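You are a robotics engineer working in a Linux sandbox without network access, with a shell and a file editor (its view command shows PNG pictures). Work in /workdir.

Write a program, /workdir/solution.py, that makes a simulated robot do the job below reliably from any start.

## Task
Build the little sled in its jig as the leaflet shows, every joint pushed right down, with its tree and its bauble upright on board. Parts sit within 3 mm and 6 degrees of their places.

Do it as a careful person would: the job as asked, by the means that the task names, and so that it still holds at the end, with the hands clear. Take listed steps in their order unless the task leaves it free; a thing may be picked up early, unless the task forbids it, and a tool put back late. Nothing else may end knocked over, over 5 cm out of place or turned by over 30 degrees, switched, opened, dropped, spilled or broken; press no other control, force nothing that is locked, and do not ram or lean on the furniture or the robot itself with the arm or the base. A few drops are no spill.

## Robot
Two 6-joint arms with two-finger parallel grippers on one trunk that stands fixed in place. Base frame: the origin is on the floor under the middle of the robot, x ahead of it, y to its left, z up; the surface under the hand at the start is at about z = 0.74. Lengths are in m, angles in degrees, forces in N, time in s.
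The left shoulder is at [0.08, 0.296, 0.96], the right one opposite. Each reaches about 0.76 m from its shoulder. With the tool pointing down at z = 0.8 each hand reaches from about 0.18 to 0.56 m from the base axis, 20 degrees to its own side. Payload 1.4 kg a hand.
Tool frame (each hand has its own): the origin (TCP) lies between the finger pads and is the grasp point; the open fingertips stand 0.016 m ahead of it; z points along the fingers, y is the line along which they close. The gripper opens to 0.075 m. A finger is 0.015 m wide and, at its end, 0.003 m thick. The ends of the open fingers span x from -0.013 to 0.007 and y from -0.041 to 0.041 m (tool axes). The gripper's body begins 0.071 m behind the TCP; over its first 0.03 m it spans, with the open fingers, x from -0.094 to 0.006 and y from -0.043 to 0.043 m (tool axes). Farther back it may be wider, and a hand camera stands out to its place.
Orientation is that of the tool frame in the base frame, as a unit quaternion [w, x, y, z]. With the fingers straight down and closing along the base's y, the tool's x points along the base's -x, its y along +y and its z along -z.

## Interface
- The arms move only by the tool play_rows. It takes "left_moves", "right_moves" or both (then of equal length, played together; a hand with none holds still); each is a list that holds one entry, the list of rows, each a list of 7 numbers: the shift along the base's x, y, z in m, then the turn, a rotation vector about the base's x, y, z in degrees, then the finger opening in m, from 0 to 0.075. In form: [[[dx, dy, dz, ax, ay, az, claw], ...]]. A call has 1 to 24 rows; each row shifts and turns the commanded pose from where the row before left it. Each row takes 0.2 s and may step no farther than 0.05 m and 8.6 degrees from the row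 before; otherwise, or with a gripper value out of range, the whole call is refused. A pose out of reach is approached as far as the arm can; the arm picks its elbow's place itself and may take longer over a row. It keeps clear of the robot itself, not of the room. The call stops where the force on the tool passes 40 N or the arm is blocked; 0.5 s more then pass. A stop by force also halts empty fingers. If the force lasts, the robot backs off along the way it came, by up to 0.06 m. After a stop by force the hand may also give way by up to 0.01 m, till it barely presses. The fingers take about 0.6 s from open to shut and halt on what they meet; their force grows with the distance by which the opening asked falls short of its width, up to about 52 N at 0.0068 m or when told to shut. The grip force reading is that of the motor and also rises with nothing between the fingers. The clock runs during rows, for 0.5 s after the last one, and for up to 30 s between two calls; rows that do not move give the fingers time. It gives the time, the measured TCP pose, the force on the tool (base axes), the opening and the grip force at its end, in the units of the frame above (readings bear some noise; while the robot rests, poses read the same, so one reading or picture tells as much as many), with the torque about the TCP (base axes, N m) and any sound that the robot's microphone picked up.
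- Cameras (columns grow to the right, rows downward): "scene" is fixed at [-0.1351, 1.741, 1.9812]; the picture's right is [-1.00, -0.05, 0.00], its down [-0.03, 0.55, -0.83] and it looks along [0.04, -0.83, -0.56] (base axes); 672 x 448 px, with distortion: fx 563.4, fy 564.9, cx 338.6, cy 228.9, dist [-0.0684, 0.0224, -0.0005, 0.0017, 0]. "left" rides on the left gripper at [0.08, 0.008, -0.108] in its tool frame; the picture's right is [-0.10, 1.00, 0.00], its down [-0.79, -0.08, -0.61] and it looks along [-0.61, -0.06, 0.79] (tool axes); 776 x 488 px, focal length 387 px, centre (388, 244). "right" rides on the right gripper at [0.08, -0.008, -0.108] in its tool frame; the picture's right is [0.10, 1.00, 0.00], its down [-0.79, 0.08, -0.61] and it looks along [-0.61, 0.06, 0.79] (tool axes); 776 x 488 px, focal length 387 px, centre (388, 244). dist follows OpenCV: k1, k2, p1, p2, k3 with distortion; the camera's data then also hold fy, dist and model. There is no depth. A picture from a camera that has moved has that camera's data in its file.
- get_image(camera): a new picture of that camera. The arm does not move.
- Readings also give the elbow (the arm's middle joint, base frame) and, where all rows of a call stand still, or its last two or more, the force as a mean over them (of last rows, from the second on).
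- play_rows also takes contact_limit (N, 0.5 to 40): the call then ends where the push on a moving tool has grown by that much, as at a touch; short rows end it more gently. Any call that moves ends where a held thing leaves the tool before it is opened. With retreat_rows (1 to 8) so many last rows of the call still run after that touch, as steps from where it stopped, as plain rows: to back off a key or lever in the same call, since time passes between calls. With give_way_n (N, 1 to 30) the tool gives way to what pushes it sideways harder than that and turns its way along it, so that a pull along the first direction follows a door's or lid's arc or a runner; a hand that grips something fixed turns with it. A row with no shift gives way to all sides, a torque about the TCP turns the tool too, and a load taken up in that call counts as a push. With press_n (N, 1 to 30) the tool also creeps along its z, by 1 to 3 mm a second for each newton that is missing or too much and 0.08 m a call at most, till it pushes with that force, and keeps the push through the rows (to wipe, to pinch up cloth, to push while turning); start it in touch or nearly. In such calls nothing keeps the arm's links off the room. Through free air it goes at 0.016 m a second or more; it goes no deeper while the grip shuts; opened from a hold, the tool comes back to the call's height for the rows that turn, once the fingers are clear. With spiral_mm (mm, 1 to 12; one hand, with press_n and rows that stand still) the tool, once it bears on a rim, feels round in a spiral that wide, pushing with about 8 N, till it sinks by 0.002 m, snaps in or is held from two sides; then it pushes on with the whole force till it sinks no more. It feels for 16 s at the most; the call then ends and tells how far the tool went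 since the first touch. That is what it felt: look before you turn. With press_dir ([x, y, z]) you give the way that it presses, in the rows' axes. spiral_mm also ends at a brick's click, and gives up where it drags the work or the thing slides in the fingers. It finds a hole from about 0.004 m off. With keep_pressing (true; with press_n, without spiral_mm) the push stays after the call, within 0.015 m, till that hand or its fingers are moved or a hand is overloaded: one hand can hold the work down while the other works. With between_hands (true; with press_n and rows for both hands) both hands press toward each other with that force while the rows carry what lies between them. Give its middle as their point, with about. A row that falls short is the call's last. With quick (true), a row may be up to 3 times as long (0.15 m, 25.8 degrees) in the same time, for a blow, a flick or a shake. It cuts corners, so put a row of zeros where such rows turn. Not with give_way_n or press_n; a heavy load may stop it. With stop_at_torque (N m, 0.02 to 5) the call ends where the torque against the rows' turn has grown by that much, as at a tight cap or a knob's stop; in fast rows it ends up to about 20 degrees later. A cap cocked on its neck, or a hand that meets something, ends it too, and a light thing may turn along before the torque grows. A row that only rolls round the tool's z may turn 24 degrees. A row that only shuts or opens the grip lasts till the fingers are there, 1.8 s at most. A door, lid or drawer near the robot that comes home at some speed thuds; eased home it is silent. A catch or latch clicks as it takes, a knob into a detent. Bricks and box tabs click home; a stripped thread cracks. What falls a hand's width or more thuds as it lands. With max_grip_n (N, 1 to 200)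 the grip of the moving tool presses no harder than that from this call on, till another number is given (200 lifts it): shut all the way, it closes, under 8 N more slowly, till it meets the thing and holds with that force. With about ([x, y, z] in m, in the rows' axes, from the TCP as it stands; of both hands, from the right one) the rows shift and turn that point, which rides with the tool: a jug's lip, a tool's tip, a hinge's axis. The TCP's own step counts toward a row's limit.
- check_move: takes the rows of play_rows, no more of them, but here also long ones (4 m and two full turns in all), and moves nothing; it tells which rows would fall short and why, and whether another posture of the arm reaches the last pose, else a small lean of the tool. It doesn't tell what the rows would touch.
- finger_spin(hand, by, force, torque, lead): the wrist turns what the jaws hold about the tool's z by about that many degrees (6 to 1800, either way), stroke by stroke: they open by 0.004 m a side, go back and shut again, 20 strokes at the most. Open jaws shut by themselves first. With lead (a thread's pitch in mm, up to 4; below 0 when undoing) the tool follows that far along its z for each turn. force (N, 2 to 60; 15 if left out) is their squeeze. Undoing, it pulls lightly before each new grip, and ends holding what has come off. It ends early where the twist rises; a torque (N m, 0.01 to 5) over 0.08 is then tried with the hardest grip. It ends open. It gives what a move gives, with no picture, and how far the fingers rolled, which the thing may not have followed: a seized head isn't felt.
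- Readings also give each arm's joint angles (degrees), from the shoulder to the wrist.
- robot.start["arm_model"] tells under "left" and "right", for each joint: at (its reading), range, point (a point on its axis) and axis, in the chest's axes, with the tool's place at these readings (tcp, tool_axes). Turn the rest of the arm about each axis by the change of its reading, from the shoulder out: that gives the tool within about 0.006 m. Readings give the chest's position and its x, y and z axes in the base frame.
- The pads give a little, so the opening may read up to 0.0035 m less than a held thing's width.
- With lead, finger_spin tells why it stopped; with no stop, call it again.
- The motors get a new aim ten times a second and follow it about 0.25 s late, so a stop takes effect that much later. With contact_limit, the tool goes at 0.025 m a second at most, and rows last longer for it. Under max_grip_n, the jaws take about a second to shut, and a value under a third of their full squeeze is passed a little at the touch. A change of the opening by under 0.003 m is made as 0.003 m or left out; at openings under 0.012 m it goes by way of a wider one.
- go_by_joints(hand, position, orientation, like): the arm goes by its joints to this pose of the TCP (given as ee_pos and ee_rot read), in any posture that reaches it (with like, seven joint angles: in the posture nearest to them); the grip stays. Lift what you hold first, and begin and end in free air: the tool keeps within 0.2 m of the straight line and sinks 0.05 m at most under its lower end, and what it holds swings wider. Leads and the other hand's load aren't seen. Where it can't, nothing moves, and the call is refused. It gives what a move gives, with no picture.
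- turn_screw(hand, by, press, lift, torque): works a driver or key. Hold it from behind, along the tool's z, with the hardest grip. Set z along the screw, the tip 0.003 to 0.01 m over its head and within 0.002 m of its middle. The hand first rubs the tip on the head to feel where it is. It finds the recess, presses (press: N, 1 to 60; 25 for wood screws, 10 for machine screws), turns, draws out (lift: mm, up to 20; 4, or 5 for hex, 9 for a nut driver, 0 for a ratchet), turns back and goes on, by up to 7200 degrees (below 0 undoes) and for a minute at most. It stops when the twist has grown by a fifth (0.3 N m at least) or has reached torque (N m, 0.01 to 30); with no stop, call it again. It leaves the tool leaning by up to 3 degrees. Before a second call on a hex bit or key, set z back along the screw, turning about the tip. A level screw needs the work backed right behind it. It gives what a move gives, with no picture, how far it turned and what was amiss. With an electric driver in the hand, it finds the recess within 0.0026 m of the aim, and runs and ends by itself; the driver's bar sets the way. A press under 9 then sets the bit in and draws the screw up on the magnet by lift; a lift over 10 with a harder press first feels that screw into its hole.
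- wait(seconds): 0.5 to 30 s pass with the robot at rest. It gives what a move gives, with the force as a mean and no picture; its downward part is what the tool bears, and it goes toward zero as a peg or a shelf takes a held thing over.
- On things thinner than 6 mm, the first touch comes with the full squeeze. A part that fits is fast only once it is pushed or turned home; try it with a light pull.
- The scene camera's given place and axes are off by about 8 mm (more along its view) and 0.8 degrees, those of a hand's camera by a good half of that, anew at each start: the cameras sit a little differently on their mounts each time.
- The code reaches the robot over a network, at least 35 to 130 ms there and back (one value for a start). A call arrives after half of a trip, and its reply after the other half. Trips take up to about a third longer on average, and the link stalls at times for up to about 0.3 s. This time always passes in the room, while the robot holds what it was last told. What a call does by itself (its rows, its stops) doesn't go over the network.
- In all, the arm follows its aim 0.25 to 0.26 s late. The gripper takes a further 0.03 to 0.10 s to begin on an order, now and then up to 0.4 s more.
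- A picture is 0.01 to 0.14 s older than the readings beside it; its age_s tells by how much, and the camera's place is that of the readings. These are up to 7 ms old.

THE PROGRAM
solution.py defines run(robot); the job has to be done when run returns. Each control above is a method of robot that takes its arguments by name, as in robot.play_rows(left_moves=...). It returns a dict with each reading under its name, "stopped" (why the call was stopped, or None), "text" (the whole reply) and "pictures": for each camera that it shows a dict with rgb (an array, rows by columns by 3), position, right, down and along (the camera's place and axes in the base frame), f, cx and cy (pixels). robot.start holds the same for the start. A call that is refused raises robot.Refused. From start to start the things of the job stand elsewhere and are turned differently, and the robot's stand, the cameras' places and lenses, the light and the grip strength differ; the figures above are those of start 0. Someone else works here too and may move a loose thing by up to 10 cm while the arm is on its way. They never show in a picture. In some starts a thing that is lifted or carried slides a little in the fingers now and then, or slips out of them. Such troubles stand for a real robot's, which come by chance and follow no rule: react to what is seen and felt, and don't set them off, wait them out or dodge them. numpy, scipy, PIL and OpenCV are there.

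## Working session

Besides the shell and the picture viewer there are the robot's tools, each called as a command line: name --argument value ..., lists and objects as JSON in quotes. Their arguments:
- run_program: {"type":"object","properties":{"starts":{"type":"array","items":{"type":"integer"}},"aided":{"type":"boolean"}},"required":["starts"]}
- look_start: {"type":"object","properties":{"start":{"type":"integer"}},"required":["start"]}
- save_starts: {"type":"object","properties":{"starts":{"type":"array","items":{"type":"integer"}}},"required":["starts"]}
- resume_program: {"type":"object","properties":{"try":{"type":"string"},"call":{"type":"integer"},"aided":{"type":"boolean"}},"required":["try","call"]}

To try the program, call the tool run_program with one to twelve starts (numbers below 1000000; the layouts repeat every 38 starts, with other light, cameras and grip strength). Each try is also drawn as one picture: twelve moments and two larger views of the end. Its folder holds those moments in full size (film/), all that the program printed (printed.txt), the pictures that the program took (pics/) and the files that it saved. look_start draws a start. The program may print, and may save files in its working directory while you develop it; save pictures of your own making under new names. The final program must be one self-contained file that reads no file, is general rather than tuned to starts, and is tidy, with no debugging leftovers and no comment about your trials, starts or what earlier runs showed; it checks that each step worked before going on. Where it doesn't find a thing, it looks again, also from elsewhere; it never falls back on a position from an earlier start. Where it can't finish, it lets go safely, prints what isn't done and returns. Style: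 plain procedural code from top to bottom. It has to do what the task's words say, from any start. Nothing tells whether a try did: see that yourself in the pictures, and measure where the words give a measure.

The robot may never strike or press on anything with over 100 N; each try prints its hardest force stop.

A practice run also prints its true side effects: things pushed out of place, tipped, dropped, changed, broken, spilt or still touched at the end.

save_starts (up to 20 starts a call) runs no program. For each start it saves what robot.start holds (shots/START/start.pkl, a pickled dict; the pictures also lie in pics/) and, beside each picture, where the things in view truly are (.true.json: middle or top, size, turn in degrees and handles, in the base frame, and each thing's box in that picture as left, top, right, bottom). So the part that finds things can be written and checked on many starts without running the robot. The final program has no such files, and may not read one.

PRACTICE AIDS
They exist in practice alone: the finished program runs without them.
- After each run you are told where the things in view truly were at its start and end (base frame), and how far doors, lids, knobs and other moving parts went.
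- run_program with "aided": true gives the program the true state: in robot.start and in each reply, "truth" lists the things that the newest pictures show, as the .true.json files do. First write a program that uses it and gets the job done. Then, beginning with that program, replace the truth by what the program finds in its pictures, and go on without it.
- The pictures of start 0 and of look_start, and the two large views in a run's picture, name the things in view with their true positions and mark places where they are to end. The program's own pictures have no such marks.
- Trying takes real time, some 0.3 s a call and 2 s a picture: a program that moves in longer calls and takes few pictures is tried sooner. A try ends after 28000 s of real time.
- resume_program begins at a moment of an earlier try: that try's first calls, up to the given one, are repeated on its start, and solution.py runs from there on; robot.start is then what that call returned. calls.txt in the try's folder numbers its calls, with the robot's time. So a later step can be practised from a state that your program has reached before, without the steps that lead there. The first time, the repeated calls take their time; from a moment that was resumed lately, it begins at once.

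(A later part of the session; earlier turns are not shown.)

```bash
cd /workdir && cat src/p9_job.py exp/e8.py dev/aid.py dev/plan.py dev/ed.py
```

```text
# ---------------------------------------------------------------- the job

STEPS = [("runner", at(0, -GAUGE, 8)), ("runner", at(0, GAUGE, 8)), ("bearer", at(POST, 0, 38)), ("bearer", at(-POST, 0, 38)),
         ("wide slat", at(0, 0, 60)), ("narrow slat", at(0, -PEG, 60)), ("narrow slat", at(0, PEG, 60)),
         ("backrest", at(BACK_POST, 0, 38)), ("tow bar", at(FORK, 0, 64)), ("tree", at(TREE_HOLE, 0, 55)),
         ("bauble", at(BAUBLE_HOLE, 0, 86))]
CARRIED_BY = {"bearer": ("runner", Y * GAUGE), "backrest": ("runner", Y * GAUGE), "tow bar": ("runner", Y * GAUGE),
              "wide slat": ("bearer", X * POST), "narrow slat": ("bearer", X * POST),
              "tree": ("wide slat", X * 10), "bauble": ("wide slat", X * 10)}


def drift_of(kind, place):
    """How the joints for a part stand off their drawn places, as a level move of the world."""
    if kind not in CARRIED_BY:
        return at(-2.5)
    carrier, half = CARRIED_BY[kind]
    joints, moved = place[:3, 3] + UP * 0.01 + np.array([half, -half]) * MM, []
    for joint in joints:
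        name = min((n for n in STATE["built"] if THINGS[n]["kind"] == carrier), key=lambda n: norm(STATE["built"][n][:3, 3] - joint))
        drawn = nearest_twin(carrier, STATE["built"][name], THINGS[name]["T"])
        moved.append(apply(THINGS[name]["T"] @ inv(drawn), joint))
    R = turn(z=np.clip(heading(moved[0] - moved[1]) - heading(half), -0.7, 0.7))
    return pose((np.mean(moved, 0) - R @ joints.mean(0)) * (1, 1, 0) - X * 2.3 * MM * (kind == "bearer" and len(STATE["built"]) == 2), R)


def drawn_place(name):
    return nearest_twin(THINGS[name]["kind"], STATE["built"][name], THINGS[name]["T"])


def shun(kind, move, dislike):
    """Adds a cost to the grasps that are like one that failed."""
    grasps, failed = grasps_of(kind)[0], twins(kind, at()) @ move["grasp"]
    like = ((grasps[:, :3, 2] @ failed[:, :3, 2].T > 0.97) & (grasps[:, :3, 1] @ failed[:, :3, 1].T > 0.9)
            & (cdist(grasps[:, :3, 3], failed[:, :3, 3]) < 0.015)).any(1)
    dislike.reshape(2, -1)[HANDS.index(move["hand"])] += 5 * like


def goals_for(kind, place):
    return [(place, 0)] + [(place @ pose(R=turn(y=a)), 2 - 0.7 * a) for a in (-4, -8, -12, -16) if kind == "backrest"]


def bring(name, kind, place):
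    """Brings a part into its place, whatever happens to it on the way. Returns whether it got there."""
    dislike, match = np.zeros(2 * len(grasps_of(kind)[0])), MATCH[kind]
    if name not in THINGS:
        search(name, kind, place[:3, 3])
    for _ in range(9):
        if kind == "bauble" and name in THINGS and search(name, kind, THINGS[name]["T"][:3, 3]):
            note("cap", mm(twist_of(THINGS[name]["T"])))
            if THINGS[name]["T"][2, 2] > np.cos(np.radians(5)) and THINGS[name]["T"][2, 3] < 0.05:
                THINGS[name]["T"] = pose(THINGS[name]["T"][:3, 3])
        move = name in THINGS and plan_move(name, goals_for(kind, place), dislike)
        note(name, "plan", move and (move["hand"], move["final"], "%.1f" % move["cost"], "%.0f" % (move["width"] / MM)), move and mm(twist_of(move["to"] @ move["grasp"] @ pose(R=DOWNWARD))))
        if not move:
            return False
        hand, goal_now = move["hand"], lambda: (drift_of(kind, place) if move["final"] else at()) @ move["to"]
        trouble = grasp(name, move, match) or lift(hand) or put(name, move, goal_now)
        if trouble == "not in":
            note("TROUBLE", trouble)
            trouble = put(name, move, goal_now)
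        if not trouble and move["final"]:
            STATE["built"][name] = place
            return True
        if trouble: note("TROUBLE", trouble)
        if trouble and ARMS[hand]["holds"] and holding(hand):
            shun(kind, move, dislike)
            set_aside(hand, name, move["from"])
        if ARMS[hand]["holds"] and holding(hand):
            return False
        if ARMS[hand]["holds"] or trouble in ("moved", "missed"):
            last = place_of(name) if ARMS[hand]["holds"] else move["from"]
            ARMS[hand]["holds"] = None
            if search(name, kind, apply(last, middle_of(kind))):
                match -= 0.1 * alike(kind, THINGS[name]["T"], move["from"], 3 * MM)
            note("SEARCH", name in THINGS and mm(gap(last, THINGS[name]["T"])))
        if trouble in ("no way", "blocked", "missed"):
            shun(kind, move, dislike)
    return False


def inspect():
    """Measures the sled. Returns the built parts that are not seen in their places, and those that don't sit right."""
    shares, gone, amiss = observe(HANDS, UP * 0.05, {}, WIDE[1:]), [], []
    if "bauble" in STATE["built"]:
        find_cap(STATE["latest"], 30)
        shares["bauble"] = colour_score(SHAPES["bauble"], THINGS["bauble"]["T"][None], STATE["latest"], 100)[0]
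    for name in STATE["built"]:
        kind, T, drawn = THINGS[name]["kind"], THINGS[name]["T"], drawn_place(name)
        offset, half = gap(drawn, T), CARRIED_BY.get(kind, (None, X * 80))[1]
        height = offset[2] / MM + abs(turn(*offset[3:]) @ half)[2] * (kind != "bauble")
        astray = norm(apply(T, middle_of(kind)) - apply(drawn, middle_of(kind))) / MM * (kind != "bauble")
        slant = np.degrees(np.arccos(min(T[:3, 2] @ drawn[:3, 2], 1))) * (kind != "tow bar")
        if kind == "bearer" and "wide slat" in STATE["built"]:
            continue
        if shares[name] < MATCH[kind] - 0.15:
            gone.append(name)
        elif height > 2.1 or astray > 2.4 or slant > 4.5:
            amiss.append(name)
    note("sled", *["%s%s(%s|%.1f)" % (n[0], n[-1], " ".join("%.1f" % x for x in mm(gap(drawn_place(n), THINGS[n]["T"]))), shares[n]) for n in STATE["built"]])
    note_truth()
    if gone or amiss: note("FAULT", gone, amiss)
    return gone, amiss


def look_over_sled():
    """Puts the hands where they see the sled from either side."""
    for hand, side in zip(HANDS, (-35, 35)):
        other, middle = other_than(hand), UP * 0.05
        busy = arm_balls(other, posture_for(other, parking_pose(other)) if hand == HANDS[0] else None)
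        bearing = heading(middle - apply(STATE["base"], SHOULDERS[hand])) + side / 2
        set_fingers(hand, CLAW_ROOM)
        any(travel(hand, T, hand == HANDS[0]) for T in islice(viewpoints(hand, middle, bearing, 42, busy), 3))


def press_again(name):
    """Takes hold of a built part where it is and drives it home."""
    place = STATE["built"].pop(name)
    move = plan_move(name, [(place, 0)], 0, directly=True)
    note(name, "again", move and (move["hand"], "%.1f" % move["cost"]))
    if move and not grasp(name, move, 0):
        grip = ARMS[move["hand"]]["T"]
        seat(move["hand"], watch(move["hand"], place[:3, 3], [grip, shifted(grip, UP * HOVER)]), name, move["to"])
    STATE["built"][name] = place


def came_off(name):
    """Looks for a built part that is not seen in its place. Returns whether it lies somewhere else."""
    drawn, thing, place = drawn_place(name), THINGS.pop(name), STATE["built"].pop(name)
    kind, views = thing["kind"], [study(view) for view in STATE["latest"]]
    if not enter(name, kind, guess_among(name, kind, views, drawn[None], 4 * MM, 1, spread(3, 3, 4, 5), spread(3, 3))):
        search(name, kind, place[:3, 3])
    away = not alike(kind, THINGS.setdefault(name, thing)["T"], drawn, 0.015)
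    STATE["built"].update({} if away else {name: place})
    return away


def mend(closely):
    """Checks the sled and puts right what is wrong with it. Returns the parts that stay wrong."""
    if not closely and not any(inspect()):
        return []
    for tries_left in (2, 1, 0):
        look_over_sled()
        gone, amiss = inspect()
        keep("sled %d %d" % (len(STATE["built"]), tries_left))
        if not gone + amiss or not tries_left:
            return gone + amiss
        kinds = {THINGS[name]["kind"]: name for name in STATE["built"]}
        carriers = [CARRIED_BY[kind][0] for kind in kinds if kind in CARRIED_BY]
        name = (gone + amiss)[0]
        kind, place = THINGS[name]["kind"], STATE["built"][name]
        if name in gone and kind not in carriers and came_off(name) or kind == "bauble":
            STATE["built"].pop(name, None)
            if not bring(name, kind, place):
                return [name]
        elif kind in carriers and kind != "wide slat":
            press_again(kinds.get("wide slat", kinds["bearer"]))
        else:
            press_again(name)


def build():
    """Goes through the leaflet's steps. Returns what is left undone."""
    for number, (kind, place) in enumerate(STEPS):
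        if number < len(STATE["built"]): continue
        left = [name for name in names_of(kind) if name not in STATE["built"]]
        left.sort(key=lambda name: norm(THINGS[name]["T"][:3, 3] - place[:3, 3]) if name in THINGS else np.inf)
        if not bring(left[0], kind, place):
            return [f"{kind} not fitted" for kind, _ in STEPS[number:]]
        keep(left[0] + " end")
        wrong = mend(number == len(STEPS) - 1)
        if len(STATE["built"]) <= number:
            return [f"{name} came off" for name in wrong] + [f"{kind} not fitted" for kind, _ in STEPS[number + 1:]]
    return [f"{name} does not sit right" for name in wrong]


def clear_hands():
    for hand in HANDS:
        if ARMS[hand]["holds"]:
            glide(hand, shifted(ARMS[hand]["T"], -UP * 0.25), contact_limit=8)
            let_go(hand)
    for hand in HANDS:
        travel(hand, parking_pose(hand))
def go(robot):
    set_up(robot); STATE['built'] = {}; t0 = time.time()
    survey(); note('survey', round(time.time() - t0), 'jig', mm(twist_of(inv(STATE['base'])))[[0,1,5]], 'missing', [n for k in list(PARTS)+['leaflet','rack','slat rest','ornament rack'] for n in names_of(k) if n not in THINGS])
    left = build(); clear_hands()
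    note('FIN', left, round(time.time() - t0))

# ================= development aids (not in the final program)
import pickle, time
LOG = []
np.set_printoptions(suppress=True, linewidth=170)
def mm(v): v=np.array(v,float); return np.r_[v[:3]*1000, v[3:]].round(2)
class Rec:
    def __init__(s, r): s.r = r; s.start = r.start; s.Refused = r.Refused; s.n = 0; s.truth = {}; LOG.append(dict(call='start', r={k: v for k, v in r.start.items() if k != 'pictures'}))
    def __getattr__(s, name):
        f = getattr(s.r, name)
        def g(**kw):
            r = f(**kw); s.n += 1
            LOG.append(dict(call=name, kw=kw, n=s.n, r={k: v for k, v in r.items() if k != 'pictures'}))
            if 'truth' in r: s.last_truth = r['truth']
            return r
        return g
def dump(): pickle.dump(LOG, open('log.pkl', 'wb')); open('notes.txt', 'w').write('\n'.join(NOTES) + '\n')
NOTES = []
def note(*a):
    f = lambda x: '[' + ' '.join('%.1f' % v for v in x) + ']' if isinstance(x, np.ndarray) else '%.3g' % x if isinstance(x, float) else str(x)
    NOTES.append('%d ' % getattr(STATE.get('robot'), 'n', 0) + ' '.join(map(f, a)))
KIND = {'sled runner': ('runner', (-12.9, 0, 33.6)), 'cross bearer': ('bearer', (0, 0, 16)), 'backrest': ('backrest', (0, 0, 40)), 'narrow slat': ('narrow slat', (0, 0, 3)),
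        'wide slat': ('wide slat', (0, 0, 3)), 'tow bar': ('tow bar', (0, 0, 0)), 'small bauble': ('bauble', (0, 0, 9.5)), 'mini yarn tree': ('tree', (0, 0, 37.5)), 'slotted rack': ('rack', (0, 0, 5.5))}
def truth_poses(truth):
    out = []
    for t in (truth['things'] if isinstance(truth, dict) else truth):
        if t['name'] in KIND:
            kind, c = KIND[t['name']]
            out.append((kind, pose(t['centre'], turn(z=t['yaw'] + 90)) @ at(*-np.array(c, float)), t))
    return out
def aided_world(robot):
    P = truth_poses(robot.start['truth'])
    back = [T for k, T, t in P if k == 'backrest'][0]
    J = back @ at(-52.9, -261, -4)
    STATE['base'] = inv(J)
    take_readings(robot.start)
    add_thing('jig', 'jig', np.eye(4), spread(0, 0))
    count = {}
    for k, T, t in P:
        count[k] = count.get(k, 0) + 1
        name = k + (' %d' % count[k] if k in ('runner', 'bearer', 'narrow slat') else '')
        add_thing(name, k, STATE['base'] @ T, spread(3, 1, 0.5, 0.5))
def overlay(view, name=None, names=None, crop=None, zoom=1):
    im = np.ascontiguousarray(np.clip(view['rgb'][..., ::-1] * 1.25, 0, 255).astype('u1'))
    im = cv2.resize(im, None, fx=zoom, fy=zoom, interpolation=cv2.INTER_CUBIC)
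    C = inv(camera_of(view))
    scene = {n: (t['shape'], C @ place_of(n)) for n, t in THINGS.items()}
    for n in (names or scene):
        P, _, _ = visible_edges(view, *scene[n], [scene[m] for m in scene if m != n])
        for u, v in (pixels(view, P) + .5) * zoom: im[int(v), int(u)] = (0, 255, 0) if not THINGS[n]['hand'] else (255, 255, 0)
    P, _, _ = visible_edges(view, finger_shape(view['width']), inv(ARMS[view['hand']]['camera']), masked=False)
    for u, v in (pixels(view, P) + .5) * zoom: im[int(v), int(u)] = (0, 255, 255)
    if crop: im = im[crop[1] * zoom:crop[3] * zoom, crop[0] * zoom:crop[2] * zoom]
    im = im[::-1, ::-1]
    if name: cv2.imwrite(name, im)
    return im
DOWN = np.diag([-1.0, 1, -1])
def tool(x, y, z, yaw=0, pitch=0, roll=0): return pose(np.array([x, y, z]) * MM, turn(z=yaw) @ turn(y=-pitch) @ turn(x=roll) @ DOWN)
def snap():
    LOG.append(dict(call='snap', arms={h: dict(a) for h, a in ARMS.items()}, base=STATE['base'], things={n: {k: v for k, v in t.items() if k != 'shape'} for n, t in THINGS.items()}, state={'built': dict(STATE.get('built', {}))}))
_look = look
def look(hand):
    snap(); v = _look(hand); LOG.append(dict(call='view', view={k: x for k, x in v.items() if k not in ('smooth', 'free', 'rgb')}, jpg=cv2.imencode('.png', v['rgb'])[1])); return v
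def view_pose(h, target, az, el, dist, off=19):
    d = turn(z=az) @ turn(y=el) @ np.array([1., 0, 0])
    R = turn(z=az) @ turn(y=-(90 - el + off - 37.6)) @ DOWN
    return pose(np.array(target) * MM - d * dist * MM - R @ ARMS[h]['camera'][:3, 3], R)
def run_dir(run):
    import glob
    return sorted(glob.glob('/workdir/runs/' + ('%03d_*' % run if isinstance(run, int) else '%03d_start%d' % run)))[0]
def resume(robot, run, index=-1):
    import glob
    L = pickle.load(open(run_dir(run) + '/log.pkl', 'rb'))
    if index > 0: L = L[:[i for i, e in enumerate(L) if e.get('n') == index + 1][0]]; index = -1
    s = [e for e in L if e['call'] == 'snap'][index]
    SHAPES.update(make_shapes()); STATE.update(robot=robot, base=s['base']); STATE.update(s.get('state', {}))
    ARMS.update({h: dict(a) for h, a in s['arms'].items()})
    for n, t in s['things'].items(): THINGS[n] = {**t, 'shape': SHAPES[t['kind']]}
    for e in L[max(i for i, e in enumerate(L) if e is s):]:
        for h in HANDS:
            for row in e.get('kw', {}).get(h + '_moves', [[]])[0]:
                A = ARMS[h]['aim']; ARMS[h]['aim'] = pose(A[:3, 3] + row[:3], turn(*row[3:6]) @ A[:3, :3]); ARMS[h]['claw'] = row[6]
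    take_readings(robot.wait(seconds=0.5))
def run(robot):
    robot = Rec(robot)
    try: go(robot)
    finally: snap(); dump()

def keep(tag):
    snap()
    cv2.imwrite(tag.replace(' ', '_') + '.jpg', np.hstack([overlay(v) for v in STATE['latest']]))

def frame_state(hands, point, name, tag):
    arm = ARMS[THINGS[name]['hand'] or 'left']
    keepb = (arm['bias'].copy(), arm['covariance'].copy(), arm['T'].copy())
    arm['covariance'] = arm['covariance'] + np.diag(np.r_[[0.001 ** 2] * 3, np.zeros(24)])
    d = {n: spread(1.5, 2) for n in STATE['built']}
    if THINGS[name]['hand']: d[name] = IN_HAND / 2
    observe(hands, point, d, WIDE[1:])
    out = []
    for n in sorted(set(STATE['built']) | {name}):
        T = place_of(n); k = THINGS[n]['kind']
        P = STATE['built'].get(n, STATE.get('place'))
        e = mm(gap(nearest_twin(k, P, T), T)).round(1); out.append('%s%s(%s)' % (n[0], n[-1], ' '.join('%.1f' % x for x in e[:6])))
    print('    ', tag, ' '.join(out))
    arm['bias'], arm['covariance'], arm['T'] = keepb

def resume_any(robot, options):
    """options: (run, start, global call). Picks the one whose last readings match."""
    r = robot.wait(seconds=0.5); best = None
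    for run, start, n in options:
        L = pickle.load(open(run_dir((run, start)) + '/log.pkl', 'rb'))
        cut = [i for i, e in enumerate(L) if e.get('n') == n][0]
        while cut + 1 < len(L) and L[cut + 1]['call'] in ('view',): cut += 1
        nxt = [e for e in L[cut + 1:] if e['call'] == 'snap']
        L = L[:cut + 1]
        last = [e for e in L if 'left_ee_pos' in e.get('r', {})][-1]['r']
        d = sum(norm(np.subtract(last[h + '_ee_pos'], r[h + '_ee_pos'])) for h in HANDS)
        if best is None or d < best[0]: best = (d, L, n, (run, start), nxt)
    d, L, n, key, nxt = best
    s = [e for e in L if e['call'] == 'snap'][-1]
    SHAPES.update(make_shapes()); STATE.update(robot=robot, base=s['base']); STATE.update(s.get('state', {}))
    ARMS.update({h: dict(a) for h, a in s['arms'].items()})
    for name, t in s['things'].items(): THINGS[name] = {**t, 'shape': SHAPES[t['kind']]}
    for e in L[max(i for i, e in enumerate(L) if e is s):]:
        for h in HANDS:
            for row in e.get('kw', {}).get(h + '_moves', [[]])[0]:
                A = ARMS[h]['aim']; ARMS[h]['aim'] = pose(A[:3, 3] + row[:3], turn(*row[3:6]) @ A[:3, :3]); ARMS[h]['claw'] = row[6]
    take_readings(r); robot.n = n + 1
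    root = L[0].get('root', key); LOG[0]['root'] = root
    STATE['views'] = old_views(root)
    print('resumed', key, n, 'miss %.4f' % d)
def old_views(run, count=14):
    import glob
    L = pickle.load(open(run_dir(run) + '/log.pkl', 'rb')); out = []
    for e in [e for e in L if e['call'] == 'view'][:count]:
        v = dict(e['view']); v['rgb'] = cv2.imdecode(e['jpg'], 1); v['smooth'] = cv2.GaussianBlur(np.sqrt(v['rgb'].astype(np.float32) / 255), (0, 0), 0.7); mask_fingers(v); out.append(expect(v))
    return out
def note_truth():
    t = getattr(STATE.get('robot'), '__dict__', {}).get('last_truth')
    if not t: return
    out = []
    for kind, T, x in truth_poses(t):
        c = apply(STATE['base'], x['centre']); c[2] = x['centre'][2] - TABLE
        for k, place in STEPS:
            d = (c - apply(place, np.array(KIND[x['name']][1]) * MM)) / MM
            if k == kind and norm(d) < 25: out.append('%s(%.1f %.1f %.1f|%s)' % (kind[0] + kind[-1], *d, x.get('tilt')))
    note('true', *out)
exec(open('/workdir/dev/load.py').read())
def surveyed(run):
    L=load(run); notes=open(run_dir(run)+'/notes.txt').read().splitlines()
    n=int([l for l in notes if 'survey' in l][0].split()[0])
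    restore_snap(L,n+8); STATE['built']={}
    for a in ARMS.values(): a['holds']=None
    for t in THINGS.values(): t['hand']=None
    STATE['views']=old_views(run)
def simulate(verbose=False):
    out=[]
    for kind,place in STEPS:
        left=[n for n in names_of(kind) if n not in STATE['built'] and n in THINGS]
        if not left: out.append(kind[:4]+':MISSING'); add_thing([n for n in names_of(kind) if n not in THINGS][0],kind,place,STILL); STATE['built'][[n for n in names_of(kind) if n not in STATE['built']][0]]=place; continue
        left.sort(key=lambda n:norm(THINGS[n]['T'][:3,3]-place[:3,3])); name=left[0]; s=kind[:4]+':'
        for i in range(4):
            m=plan_move(name,goals_for(kind,place),0)
            if not m: s+='NONE'; break
            s+='%s%.0f'%(m['hand'][0],m['cost']); THINGS[name]['T']=m['to']
            if verbose: print(name,m['hand'],m['cost'],mm(twist_of(inv(STATE['base'])@m['from']@m['grasp']@pose(R=DOWNWARD))),mm(twist_of(inv(STATE['base'])@m['to']@m['grasp']@pose(R=DOWNWARD))),m['width'])
            if m['final']:
                a=np.degrees(np.arccos(min(1,m['to'][:3,2]@place[:3,2])))
                if kind=='backrest' and a>1: s+='t%.0f'%a
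                break
        THINGS[name]['T']=nearest_twin(kind,place,THINGS[name]['T']); STATE['built'][name]=place; out.append(s)
    return out
if __name__=='__main__' and len(sys.argv)>1:
    for a in sys.argv[1:]:
        run=tuple(map(int,a.split(':'))); t0=time.time(); surveyed(run)
        print(a,'L%d'%(run[1]%38),mm(twist_of(inv(STATE['base'])))[[0,1,5]].round(),*simulate(),'%.0fs'%(time.time()-t0),flush=True)
import re
def sub(path, old, new, count=1):
    p='/workdir/src/'+path; s=open(p).read()
    assert s.count(old)>=1, (path, old[:60]); assert count!=1 or s.count(old)==1, ('many', old[:60])
    open(p,'w').write(s.replace(old,new))
def func(path, name, new):
    "replace a top-level function"
    p='/workdir/src/'+path; s=open(p).read()
    m=re.search(r'^def %s\(.*?(?=^\S|\Z)'%name, s[:], re.S|re.M)
    start=m.start(); rest=s[start:]; k=re.search(r'\n(?=\S)', rest[rest.index('\n'):]); end=start+rest.index('\n')+k.start()+1 if k else len(s)
    body=s[start:end]; tail=body[len(body.rstrip('\n')):]
    open(p,'w').write(s[:start]+(new.strip('\n')+tail if new.strip() else '')+s[end:])
```

```bash
cd /workdir && cat src/p6_find.py src/p7_survey.py; cat dev/load.py; python3 build.py dev/aid.py exp/e8.py; free -m; nproc
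```

```text
# ---------------------------------------------------------------- finding things
# Many poses of a shape are scored against the colours and the edges of several views at once; the
# best ones are fitted and then judged by how well their edges and colours match.

WOODEN, REDDISH, BLUISH, WHITE, GOLDEN, BARE = range(6)
COLOUR_OF = np.array([WOODEN, WOODEN, WOODEN, WOODEN, REDDISH, BLUISH, WHITE, GOLDEN, BARE, WHITE])
HOLDERS = {"jig": 16, "rack": 11, "slat rest": 13, "ornament rack": 16}
GOOD = {"leaflet": 0.45, "rack": 0.5, "slat rest": 0.45, "bauble": 0.4, "tree": 0.62, "bearer": 0.7, "tow bar": 0.55, "backrest": 0.55}
SEATS = {
    "runner": [("rack", at(2.4, -40, 4)), ("rack", at(2.4, -85, 4))],
    "bearer": [("rack", at(-15, 42, 4)), ("rack", at(-85, 42, 4))],
    "backrest": [("rack", at(65, 42, 4))],
    "slat rest": [("wide slat", at(0, 0, -13))],
    "tree": [("ornament rack", at(0, -40, 5))],
    "bauble": [("ornament rack", at(0, 38, 35)), ("wide slat", at(BAUBLE_HOLE, 0, 26))],
}
FAIR = 0.72


def ramp(x, low, high):
    return np.clip((x - low) / (high - low), 0, 1)


def sample(view, points):
    """Rows and columns of points (camera frame) in a picture, and which of them are in sight."""
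    uv = pixels(view, points).clip(-1, 2000) + 0.5
    rows, columns = view["free"].shape
    v, u = uv[..., 1].astype(int).clip(0, rows - 1), uv[..., 0].astype(int).clip(0, columns - 1)
    return v, u, (points[..., 2] > 0.05) & (uv > 0).all(-1) & (uv < (columns, rows)).all(-1) & view["free"][v, u]


def table_grid(step, low=(0.2, -0.75), high=(0.8, 0.55)):
    """Points of the table's plane, in the world frame."""
    x, y = np.meshgrid(*[np.arange(a, b, step) for a, b in zip(low, high)])
    return apply(STATE["base"], np.c_[x.ravel(), y.ravel(), np.full(x.size, TABLE)]) * (1, 1, 0)


def study(view):
    """Adds to a view how much each pixel has of each colour, and its distance from edges of each direction."""
    if "colours" in view:
        return view
    logs, arm = np.log(cv2.GaussianBlur(view["rgb"], (0, 0), 0.8) + np.float32(8)), ARMS[view["hand"]]
    v, u, seen = sample(view, apply(inv(camera_of(view)), table_grid(0.005, (0.25, -0.4), (0.65, 0.45))))
    grey = logs[v[seen], u[seen]]
    grey = grey[(abs(grey[:, 0] - grey[:, 2] + 0.1) < 0.3) & (abs(grey[:, 0] - grey[:, 1]) < 0.2) & (grey[:, 1] > 4)]
    if len(grey) > 200 or "grey" not in arm:
        arm["grey"] = np.median(grey, 0) if len(grey) else np.full(3, 4.8)
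    r, g, b = np.moveaxis(logs - arm["grey"], -1, 0)
    red, dull = ramp(r - g, 0.55, 0.8), 1 - ramp(np.maximum(abs(r - b), abs(r - g) * 2), 0.12, 0.25)
    weight = (dull * (abs(g) < 0.3)).astype(np.float32)
    light = g - cv2.blur(g.astype(np.float32) * weight, (91, 91)) / (cv2.blur(weight, (91, 91)) + 0.02)
    view["colours"] = (255 * np.array([
        ramp(r - b, 0.15, 0.35) * ramp(g - b, 0.03, 0.15) * (1 - red), red, ramp(b - r, 0.1, 0.35),
        ramp(2 * light + r - g, 0.08, 0.3) * (1 - ramp(abs(r - b), 0.3, 0.45)),
        ramp(2 * g - b - r, 0.14, 0.24) * ramp(g - b, 0.28, 0.4) * ramp(r - g, 0.05, 0.1),
        dull * ramp(light, -0.5, -0.3) * (1 - ramp(light, 0.15, 0.3))])).astype(np.uint8)
    if "leaflet" in THINGS:
        outline = apply(inv(camera_of(view)) @ THINGS["leaflet"]["T"], SHAPES["leaflet"]["point"] * 1.04 - X * 6 * MM)
        outline = pixels(view, outline[outline[:, 2] > 0.03]).astype(np.int32)
        if len(outline) > 2:
            cv2.fillConvexPoly(view["colours"][WHITE], cv2.convexHull(outline), 50)
    dx, dy = (cv2.Sobel(view["smooth"] * 400, cv2.CV_32F, *order) for order in ((1, 0), (0, 1)))
    channel = np.argmax(dx ** 2 + dy ** 2, -1)[..., None]
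    dx, dy = (np.take_along_axis(d, channel, -1)[..., 0] for d in (dx, dy))
    edge = (cv2.Canny(dx.astype(np.int16), dy.astype(np.int16), 25, 55, L2gradient=True) > 0) & view["free"]
    direction = np.arctan2(dx, -dy) / np.pi * 8
    view["edges"] = np.array([cv2.distanceTransform((~(edge & (abs((direction - k + 4) % 8 - 4) < 0.85))).astype(np.uint8),
                                                    cv2.DIST_L2, 3).clip(0, 60) * 4 for k in range(8)], np.uint8)
    return view


def colour_spots(shape, count):
    """Points just inside a shape, with their colours."""
    points, colours = shape["point"] - (shape["a"] + shape["b"]) * 1.8 * MM, COLOUR_OF[shape["finish"][:, 0]]
    if PAPER in shape["finish"]:
        low = shape["point"][:, 2] < 0.04
        outside = (shape["point"] + shape["b"] * 8 * MM)[low] - X * 6 * MM
        points = np.r_[(shape["point"] - shape["b"] * 4 * MM)[low], outside]
        colours = np.repeat([WHITE, BARE], low.sum())
    if "ball" in shape:
        points, colours = unit(np.random.default_rng(0).normal(size=(count, 3))) * shape["ball"] * 0.95, np.full(count, BLUISH)
    k = np.linspace(0, len(points) - 1, count).astype(int)
    return points[k], colours[k]


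def carried(T, vectors, shift=1):
    return vectors.astype(np.float32) @ np.swapaxes(T[:, :3, :3], 1, 2) + T[:, None, :3, 3] * shift


def colour_score(shape, poses, views, count):
    points, colours = colour_spots(shape, count)
    total, seen_total = np.zeros(len(poses)), 0.4 * count
    for view in views:
        v, u, seen = sample(view, carried((inv(camera_of(view)) @ poses).astype(np.float32), points))
        total, seen_total = total + (view["colours"][colours, v, u] * seen).sum(1) / 255, seen_total + seen.sum(1)
    return total / seen_total


def edge_score(shape, poses, views, count, slack):
    k = np.linspace(0, len(shape["point"]) - 1, count).astype(int)
    total, seen_total = np.zeros(len(poses)), 0.25 * count
    for view in views:
        T = (inv(camera_of(view)) @ poses).astype(np.float32)
        if "ball" in shape:
            P, along, _ = ball_outline(shape["ball"], T[:, :3, 3], count)
            v, u, seen = sample(view, P)
        else:
            P, along = carried(T, shape["point"][k]), carried(T, shape["along"][k], 0)
            sees_a, sees_b = ((carried(T, shape[face][k], 0) * P).sum(-1) < 0 for face in "ab")
            v, u, seen = sample(view, P)
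            seen &= np.where(shape["kind"][k] == SMOOTH, sees_a ^ sees_b, sees_a | sees_b)
        d = along[..., :2] - P[..., :2] * along[..., 2:] / P[..., 2:].clip(0.01)
        direction = np.round(np.arctan2(d[..., 1], d[..., 0]) / np.pi * 8).astype(int) % 8
        miss = view["edges"][direction, v, u] / (4 * (0.7 + slack * view["f"] / P[..., 2].clip(0.05)))
        total, seen_total = total + (np.exp(-0.5 * miss ** 2) * seen).sum(1), seen_total + seen.sum(1)
    return total / seen_total


def score(shape, poses, views, count, slack):
    views = [view for view in views if sample(view, apply(inv(camera_of(view)) @ poses[0], shape["point"]))[2].any()
             or sample(view, apply(inv(camera_of(view)), poses[:, :3, 3]))[2].any()]
    parts = [colour_score(shape, some, views, count // 2).clip(0, 0.6) *
             (0.2 + edge_score(shape, some, views, count, slack))
             for some in np.array_split(poses, len(poses) // 4000 + 1)]
    return np.concatenate(parts)


def best_views(views, point, count):
    """The views that show most of the surroundings of a point, from nearest."""
    around = point + np.array(list(product((-0.04, 0, 0.04), (-0.04, 0, 0.04), (0, 0.02))))
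    local = [apply(inv(camera_of(view)), around) for view in views]
    worth = [sample(view, P)[2].mean() / max(norm(P).mean(), 0.25) for view, P in zip(views, local)]
    return [views[i] for i in np.argsort(worth)[::-1][:count] if worth[i] > 0]


def bare_share(views, points):
    """How much like bare table each point looks, in the view where it does most."""
    best = np.zeros(len(points))
    for view in views:
        v, u, seen = sample(view, apply(inv(camera_of(view)), points))
        best = np.maximum(best, cv2.blur(study(view)["colours"][BARE], (5, 5))[v, u] * seen / 255)
    return best


def table_spots(views, step, reach):
    """The points of the table within reach of a stretch that is seen bare, and not behind the leaflet."""
    coarse, spots = table_grid(0.01), table_grid(step)
    if "leaflet" in THINGS:
        behind = lambda P: (apply(inv(THINGS["leaflet"]["T"]), P) * (-1, 1, 0)).T
        coarse, spots = (P[(behind(P)[0] > 0) | (abs(behind(P)[1]) > 0.21)] for P in (coarse, spots))
    bare = coarse[bare_share(views, coarse) > 0.8]
    bare = bare[cKDTree(bare).query_ball_point(bare, 0.021, return_length=True) >= 8]
    return spots[cKDTree(bare).query(spots)[0] < reach]


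def support_under(points):
    height = np.zeros(len(points))
    for name, top in HOLDERS.items():
        if name in THINGS:
            local, (low, high) = apply(inv(THINGS[name]["T"]), points), bounds_of(SHAPES[name])
            height[((local > low) & (local < high))[:, :2].all(1)] = top * MM
    return height


def rests_to_try(kind):
    if kind == "bauble":
        return [(BALL, turn()), (BALL + 12.5, turn())]
    if kind in ("wide slat", "narrow slat"):
        return [(0, turn()), (13, turn())]
    return [(height, R) for height, R, _ in RESTS.get(kind, [(0, turn(), 0)])][:2 if kind == "bearer" else None]


def poses_to_try(kind, views, spots, turn_step):
    """Resting poses over the spots at which the views show the thing's colour."""
    points, colours = colour_spots(SHAPES[kind], 200)
    k = norm(points - points.mean(0)).argmin()
    anchor, poses = points[k] * (kind != "bauble"), []
    masks = [cv2.dilate(view["colours"][colours[k]], np.ones((9, 9))) for view in views]
    for height, R in rests_to_try(kind):
        places = spots + UP * (height * MM + (R @ anchor)[2])
        total, seen_total = 0, 0.3
        for view, mask in zip(views, masks):
            v, u, seen = sample(view, apply(inv(camera_of(view)), places))
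            total, seen_total = total + mask[v, u] / 255 * seen, seen_total + seen
        places = places[total / seen_total > 0.5]
        upright = SYMMETRIES.get(kind) is SPINS and R[2, 2] > 0.99
        half = kind in ("narrow slat", "tow bar", "bearer") and R[2, 2] > 0.99
        for yaw in np.arange(0, 180 if half else 360, 360 if upright else turn_step):
            T = np.tile(pose(R=turn(z=yaw) @ R), (len(places), 1, 1))
            T[:, :3, 3] = places - T[:, :3, :3] @ anchor
            poses.append(T)
    return np.concatenate(poses)


def jittered(T, middle, sd, dice, count=250):
    moves = np.tile(np.eye(4), (count, 1, 1))
    steps = dice.normal(size=(count, 6)) * sd * (np.arange(count) > 0)[:, None]
    moves[:, :3, :3] = Rotation.from_rotvec(steps[:, 3:], degrees=True).as_matrix()
    centre = apply(T, middle)
    moves[:, :3, 3] = steps[:, :3] + centre - moves[:, :3, :3] @ centre
    return moves @ T


def alike(kind, A, B, within):
    """Whether two poses of a shape put it in much the same place."""
    points = SHAPES[kind]["point"][::7]
    return cdist(apply(A, points), apply(B, points)).min(1).max() < within + 3 * MM


def overlapping(kind, poses, count, depth):
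    """At which of the poses a thing of this kind would stick in something else."""
    inner = carried(poses, colour_spots(SHAPES[kind], count)[0])
    inside = np.zeros(inner.shape[:2], bool)
    for thing in THINGS.values():
        if not thing["hand"]:
            inside |= distance_to(thing["shape"], thing["T"], inner.reshape(-1, 3), 0.005).reshape(inside.shape) < -depth
    return inside.mean(1) > 0.12


def best_poses(kind, poses, views, slack, count, freedom):
    """The best few distinct poses, each polished by trying its neighbours."""
    shape, dice, found = SHAPES[kind], np.random.default_rng(0), []
    if len(poses) > 3000:
        poses = poses[np.argsort(-score(shape, poses, views, 24, slack * 1.3))[:6000]]
    if len(poses) > 10:
        poses = poses[~overlapping(kind, poses, 16, 0)][:3000]
    for T in poses[np.argsort(-score(shape, poses, views, 120, slack))[:150]] if len(poses) else ():
        if len(found) < count and not any(alike(kind, T, other, 2 * slack) for other in found):
            found.append(T)
    for i, T in enumerate(found):
        near = best_views(views, apply(T, middle_of(kind)), 5)
        for share in (1, 0.6, 0.3, 0.15) if near else ():
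            tries = jittered(found[i], middle_of(kind) * (kind != "bauble"), freedom * share, dice)
            found[i] = tries[score(shape, tries, near, 120, slack * share).argmax()]
    return found


def find_cap(views, doubt):
    """Turns the bauble so that its cap lies where the views show gold; it may be off by so many degrees."""
    thing, ways = THINGS["bauble"], unit(np.random.default_rng(0).normal(size=(100000, 3)))
    (axis, centre), ways = thing["T"][:3, 2:].T, ways[ways[:, 2] > -0.6]
    angles, sd, thing["sd"] = np.degrees(np.arccos((ways @ axis).clip(-1, 1))), thing["sd"], FIXED
    total = -0.5 * (angles / doubt) ** 2
    for view in views:
        view = {**study(view), "prior": np.diag(spread(1.5, 0) ** 2)}
        fit([view], ["bauble"])
        ball, P = (apply(inv(camera_of(view)), points) for points in (centre, centre + ways * 24.5 * MM))
        scale = view["f"] * MM / max(ball[2], 0.1)
        brush = cv2.getStructuringElement(cv2.MORPH_ELLIPSE, (2 * int(3 * scale) + 1,) * 2)
        gold = cv2.morphologyEx(view["colours"][GOLDEN], cv2.MORPH_CLOSE, brush) / np.float32(255)
        v, u, seen = sample(view, P)
        seen &= (((P - ball) * P).sum(1) < 0) | (norm(np.cross(ball, unit(P))) > BALL * MM)
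        total += 100 * (cv2.GaussianBlur(gold, (0, 0), 5 * scale)[v, u] - 0.1) * seen
    best = total.argmax()
    thing.update(T=pose(centre, turn(*unit(np.cross(axis, ways[best])) * angles[best]) @ thing["T"][:3, :3]), sd=sd)


def judge(name, kind, T, views, sd, stages=NEAR):
    """Fits one guess and says how good it is, from 0 to 1; the views stay as they were."""
    near = [dict(view) for view in best_views(views, apply(T, middle_of(kind)), 4)]
    add_thing(name, kind, T, sd)
    share, count = fit(near, [name], FINE if kind == "bauble" else stages)[name] if near else (0, 0)
    if kind == "bauble":
        find_cap(near, 90)
    thing = THINGS.pop(name)
    bad = overlapping(kind, thing["T"][None], 150, -0.5 * MM)[0]
    colour = colour_score(thing["shape"], thing["T"][None], near, 100)[0] if near else 0
    return share * count / (count + 10) * ramp(colour, 0.1, 0.45) * (not bad), thing["T"]


def guess_among(name, kind, views, poses, slack=3 * MM, count=4, freedom=spread(3, 4, 0, 0), sd=spread(4, 4, 1, 1)):
    """The best guess at a thing near the given poses: its merit, which is over 1 if the pictures bear it out, and its pose."""
    upright = poses[:, 2, 2] > 0.9
    tries = [T for some in (poses[upright], poses[~upright]) for T in best_poses(kind, some, views, slack, count, freedom)]
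    quality, T = best_of(*[judge(name, kind, T, views, sd) for T in tries])
    return quality / GOOD.get(kind, 0.65), T


def best_of(*guesses):
    return max(guesses, key=lambda guess: guess[0], default=(0, None))


def enter(name, kind, guess, least=1.0):
    """Enters a thing if the guess at it has merit enough. Returns whether it has."""
    note("guess", name, float(guess[0]))
    if guess[0] > least:
        add_thing(name, kind, guess[1], spread(4, 4, 1, 1))
    return guess[0] > least

# ---------------------------------------------------------------- taking stock

PARTS = {"runner": 2, "bearer": 2, "wide slat": 1, "narrow slat": 2, "backrest": 1, "tow bar": 1, "tree": 1, "bauble": 1}
FIXED = spread(0, 0)


def grip_by_jig(view):
    """The grip's pose relative to the jig, from one view and an arm that is not calibrated yet; or None."""
    poses = poses_to_try("jig", [study(view)], table_grid(0.012), 6)
    guesses = [T @ flip for T in best_poses("jig", poses, [view], 7 * MM, 4, spread(8, 4, 12, 2))
               for flip in (at(), at(-6, yaw=180)) if (T @ flip)[0, 0] > 0]
    quality, T = best_of(*[judge("jig", "jig", T, [view], spread(30, 6), WIDE) for T in guesses])
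    if quality < 0.8:
        return None
    add_thing("jig", "jig", T, FIXED)
    fit([view], ["jig"], WIDE)
    del THINGS["jig"]
    return inv(T) @ view["T"]


def calibrate(sightings):
    """Places the robot relative to the jig, and finds the arms' biases, from views with the grips' poses."""
    size = PASSING.start

    def misses(x):
        STATE["base"] = inv(pose((x[0], x[1], TABLE), turn(z=x[2])))
        for i, hand in enumerate(HANDS):
            ARMS[hand]["bias"] = np.r_[x[3 + i * size:][:size], np.zeros(6)] * BIAS_SD
        return np.concatenate([x[3:], *[twist_of(inv(true_pose(view["hand"], view["joints"], ARMS[view["hand"]]["bias"])) @ T)
                                        / spread(1.5, 0.4) for view, T in sightings]])

    view, T = sightings[0]
    jig = inv(STATE["base"]) @ view["T"] @ inv(T)
    misses(least_squares(misses, np.r_[jig[:2, 3], heading(jig[:, 0]), np.zeros(2 * size)], x_scale="jac", max_nfev=15).x)
    add_thing("jig", "jig", at(), FIXED)


def learn_from(views, names):
    """Goes through the views in their order and learns the arms' biases anew from the named things."""
    for hand, arm in ARMS.items():
        arm["covariance"], last = np.diag(BIAS_SD ** 2), arm["joints"]
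        mine = [view for view in views if view["hand"] == hand]
        for view in sorted(mine, key=lambda v: -len(edges_in_sight(v, "jig", {"jig": at()}, {})[0])):
            forget(hand, last, view["joints"])
            last, result = view["joints"], fit([expect(view)], names, WIDE)
            count = sum(n for _, n in result.values())
            if count > 80 and sum(share * n for share, n in result.values()) > 0.7 * count:
                learn(view)
            else:
                expect(view)
        forget(hand, last, arm["joints"])
        arm["T"] = true_pose(hand, arm["joints"], arm["bias"])


def names_of(kind):
    return [kind if PARTS.get(kind, 1) == 1 else f"{kind} {i + 1}" for i in range(PARTS.get(kind, 1))]


def seats_of(kind):
    return np.array([THINGS[holder]["T"] @ seat for holder, seat in SEATS.get(kind, ()) if holder in THINGS]).reshape(-1, 4, 4)


def guess_on_table(name, kind, views, spots):
    """Looks for a thing in its holder's seats, then on the table at the spots."""
    guess = guess_among(name, kind, views, seats_of(kind))
    if guess[0] * GOOD.get(kind, 0.65) > 0.78:
        return guess
    spots = spots if kind in ("bauble", "wide slat", "narrow slat") and "slat rest" in THINGS else spots[support_under(spots) == 0]
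    return best_of(guess, guess_among(name, kind, views, poses_to_try(kind, views, spots, 12 if kind == "tree" else 6)))


def guess_askew(name, kind, views, spots):
    """Looks for a part that has come to lie on other things or leans on them."""
    poses = np.concatenate([poses_to_try(kind, views, spots[::2] + UP * height, 12) for height in (0.008, 0.017, 0.035, 0.065)])
    return guess_among(name, kind, views, poses, 5 * MM, 6, spread(5, 6, 6, 12), spread(5, 6))


def take_stock(views):
    """Enters what the views show: first the big things, which sharpen the arms' calibration, then the small ones,
    and in the end a fair guess at whatever is still missing."""
    poses = np.array([at(x, y, 0, yaw) for x in range(110, 290, 8) for y in range(-120, 121, 8) for yaw in range(-15, 16, 2)])
    enter("leaflet", "leaflet", guess_among("leaflet", "leaflet", views, poses, 5 * MM, 3, spread(5, 1.5, 0, 0)), FAIR)
    for view in views:
        view.pop("colours", None)
    wide, close = table_spots(views, 0.008, 0.12), table_spots(views, 0.005, 0.05)
    big = ("rack", "ornament rack", "wide slat", "narrow slat", "slat rest", "runner", "backrest", "bearer")
    small = ("tow bar", "bauble", "tree")
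    for kinds, least in ((big, 1), (small, 1), (big + small, FAIR)):
        for kind in kinds:
            for name in [name for name in names_of(kind) if name not in THINGS]:
                spots = wide if kind in ("rack", "wide slat", "narrow slat") else close
                enter(name, kind, guess_on_table(name, kind, views, spots), least)
        if kinds is big:
            names = [name for name in THINGS if name != "leaflet"]
            fit(views, names)
            for name in names[1:]:
                THINGS[name]["sd"] = spread(1, 0.5, 0.3, 0.2)
            learn_from(views, names)


def tour(hand, farther):
    """Views of the table from the hand's side, the second time from farther back and out."""
    side, views = 1 if hand == "left" else -1, []
    for x, y, z, yaw, pitch in ((0.31, 0.38, 0.24, -15, -5), (0.4, 0.38, 0.25, -25, 5), (0.47, 0.33, 0.24, 0, 22),
                                (0.45, 0.1, 0.24, -10, 22), (0.38, 0.11, 0.25, 0, 5), (0.31, 0.12, 0.24, 0, -6)):
        T = pose((x, y * side, TABLE + z), turn(z=yaw * side) @ turn(y=-pitch) @ DOWNWARD)
        T = shifted(T, (-0.02, 0.08 * side, 0)) @ pose(R=turn(z=20 * side) @ turn(y=-8)) if farther else T
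        swing_through(hand, [posture_for(hand, STATE["base"] @ T)])
        views.append(look(hand))
    swing_through(hand, [posture_for(hand, parking_pose(hand))])
    return views


def survey():
    """Looks over the table with both hands, calibrates them on the jig and enters what is there.
    Returns whether the jig was found."""
    views = [look(hand) for hand in HANDS]
    for hand in HANDS:
        play(hand, [], claw=CLAW_ROOM, rest=1)
        swing_through(hand, [posture_for(hand, parking_pose(hand))])
    for farther in (False, True):
        for hand in HANDS:
            views += tour(hand, farther)
            fit_camera_mount(hand, [view for view in views if view["hand"] == hand][::2])
        sightings = [(view, grip_by_jig(expect(view))) for view in views]
        sightings = [(view, T) for view, T in sightings if T is not None]
        note("sightings", [view["hand"][0] for view, _ in sightings])
        if len(sightings) > (not farther):
            calibrate(sightings)
            learn_from(views, ["jig"])
            take_stock(views)
            STATE["views"] = views
            return True
    return False


def free_spots(others, radius):
    """A few places on the bare table, well apart, with so much room around them."""
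    spots = table_grid(0.02, (0.26, -0.6), (0.62, 0.5))
    around = spots[:, None] + np.c_[disc(0, 0, radius * 0.8), np.zeros(24)][::2]
    bare = bare_share(STATE["views"], around.reshape(-1, 3)).reshape(len(spots), -1).min(1) > 0.5
    room = np.min([distance_to(THINGS[name]["shape"], THINGS[name]["T"], spots + UP * 3 * MM, 0.15) for name in others], 0)
    chosen = []
    for spot in sorted(spots[bare & (room > radius)], key=norm):
        if all(norm(spot - other) > 0.09 for other in chosen):
            chosen.append(spot)
    return chosen[:5]
import glob,pickle,sys,time
for f in sorted(glob.glob('/workdir/src/p*.py')): exec(compile(open(f).read(),f,'exec'))
exec(compile(open('/workdir/dev/aid.py').read(),'aid','exec'))
SHAPES.update(make_shapes())
def load(run):
    d=run_dir(run)
    return pickle.load(open(d+'/log.pkl','rb'))
def restore(L,i):
    "state at the i-th picture"
    k=[j for j,e in enumerate(L) if e['call']=='view'][i]; s=L[k-2]
    ARMS.clear(); ARMS.update({h:dict(a) for h,a in s['arms'].items()}); STATE['base']=s['base']; THINGS.clear()
    for n,t in s['things'].items(): THINGS[n]={**t,'shape':SHAPES[t['kind']]}
    STATE.update(s.get('state',{})); v=dict(L[k]['view']); v.update({'rgb':cv2.imdecode(L[k]['jpg'],1)} if 'jpg' in L[k] else {}); v['smooth']=cv2.GaussianBlur(np.sqrt(v['rgb'].astype(np.float32)/255),(0,0),0.7); mask_fingers(v); return v

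def restore_snap(L,n=None):
    "state at the last snapshot before call n"
    if n: L=L[:[i for i,e in enumerate(L) if e.get('n')==n+1][0]]
    s=[e for e in L if e['call']=='snap'][-1]
    ARMS.clear(); ARMS.update({h:dict(a) for h,a in s['arms'].items()}); STATE['base']=s['base']; THINGS.clear()
    for k,t in s['things'].items(): THINGS[k]={**t,'shape':SHAPES[t['kind']]}
    STATE.update(s.get('state',{}))
2264 lines
undefined: []
unused: 
               total        used        free      shared  buff/cache   available
Mem:            3984         300        3761          13          92        3684
Swap:              0           0           0
2
```

```bash
cd /workdir && export OMP_NUM_THREADS=1 OPENBLAS_NUM_THREADS=1 && (/usr/bin/time -f "%M KB" python3 dev/plan.py 49:38 49:43 49:48 > /tmp/a.txt 2>&1 & /usr/bin/time -f "%M KB" python3 dev/plan.py 50:88 50:89 50:85 > /tmp/b.txt 2>&1; wait; cat /tmp/a.txt /tmp/b.txt)
```

```text
bash: line 555: /usr/bin/time: No such file or directory
bash: line 555: /usr/bin/time: No such file or directory
```

```bash
cd /workdir && sed -i "s/'%.0fs'%(time.time()-t0),flush=True)/'%.0fs'%(time.time()-t0),'%dMB'%(__import__('resource').getrusage(0).ru_maxrss\/1024),flush=True)/" dev/plan.py && export OMP_NUM_THREADS=1 OPENBLAS_NUM_THREADS=1 && (python3 dev/plan.py 49:38 49:43 49:48 > /tmp/a.txt 2>&1 & python3 dev/plan.py 50:88 50:89 50:85 > /tmp/b.txt 2>&1; wait; cat /tmp/a.txt /tmp/b.txt)
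```

```text
49:38 L0 [521. 130.   0.] runn:l2 runn:l2 bear:l7 bear:l1 wide:l3 narr:l2 narr:l5 back:l10t8 tow :r23l2 tree:r7 baub:r6 82s 1124MB
49:43 L5 [469.  81.   0.] runn:l2 runn:l2 bear:l2 bear:l2 wide:l2 narr:l2 narr:l3 back:l7 tow :r4 tree:r2 baub:r3 53s 1124MB
49:48 L10 [468.  76.  -0.] runn:l1 runn:l1 bear:l3 bear:NONE wide:l3 narr:l2 narr:r5 back:l2 tow :r2 tree:r3 baub:r4 51s 1124MB
Traceback (most recent call last):
  File "/workdir/dev/plan.py", line 28, in <module>
    run=tuple(map(int,a.split(':'))); t0=time.time(); surveyed(run)
                                                      ~~~~~~~~^^^^^
  File "/workdir/dev/plan.py", line 5, in surveyed
    restore_snap(L,n+8); STATE['built']={}
    ~~~~~~~~~~~~^^^^^^^
  File "<string>", line 17, in restore_snap
IndexError: list index out of range
```

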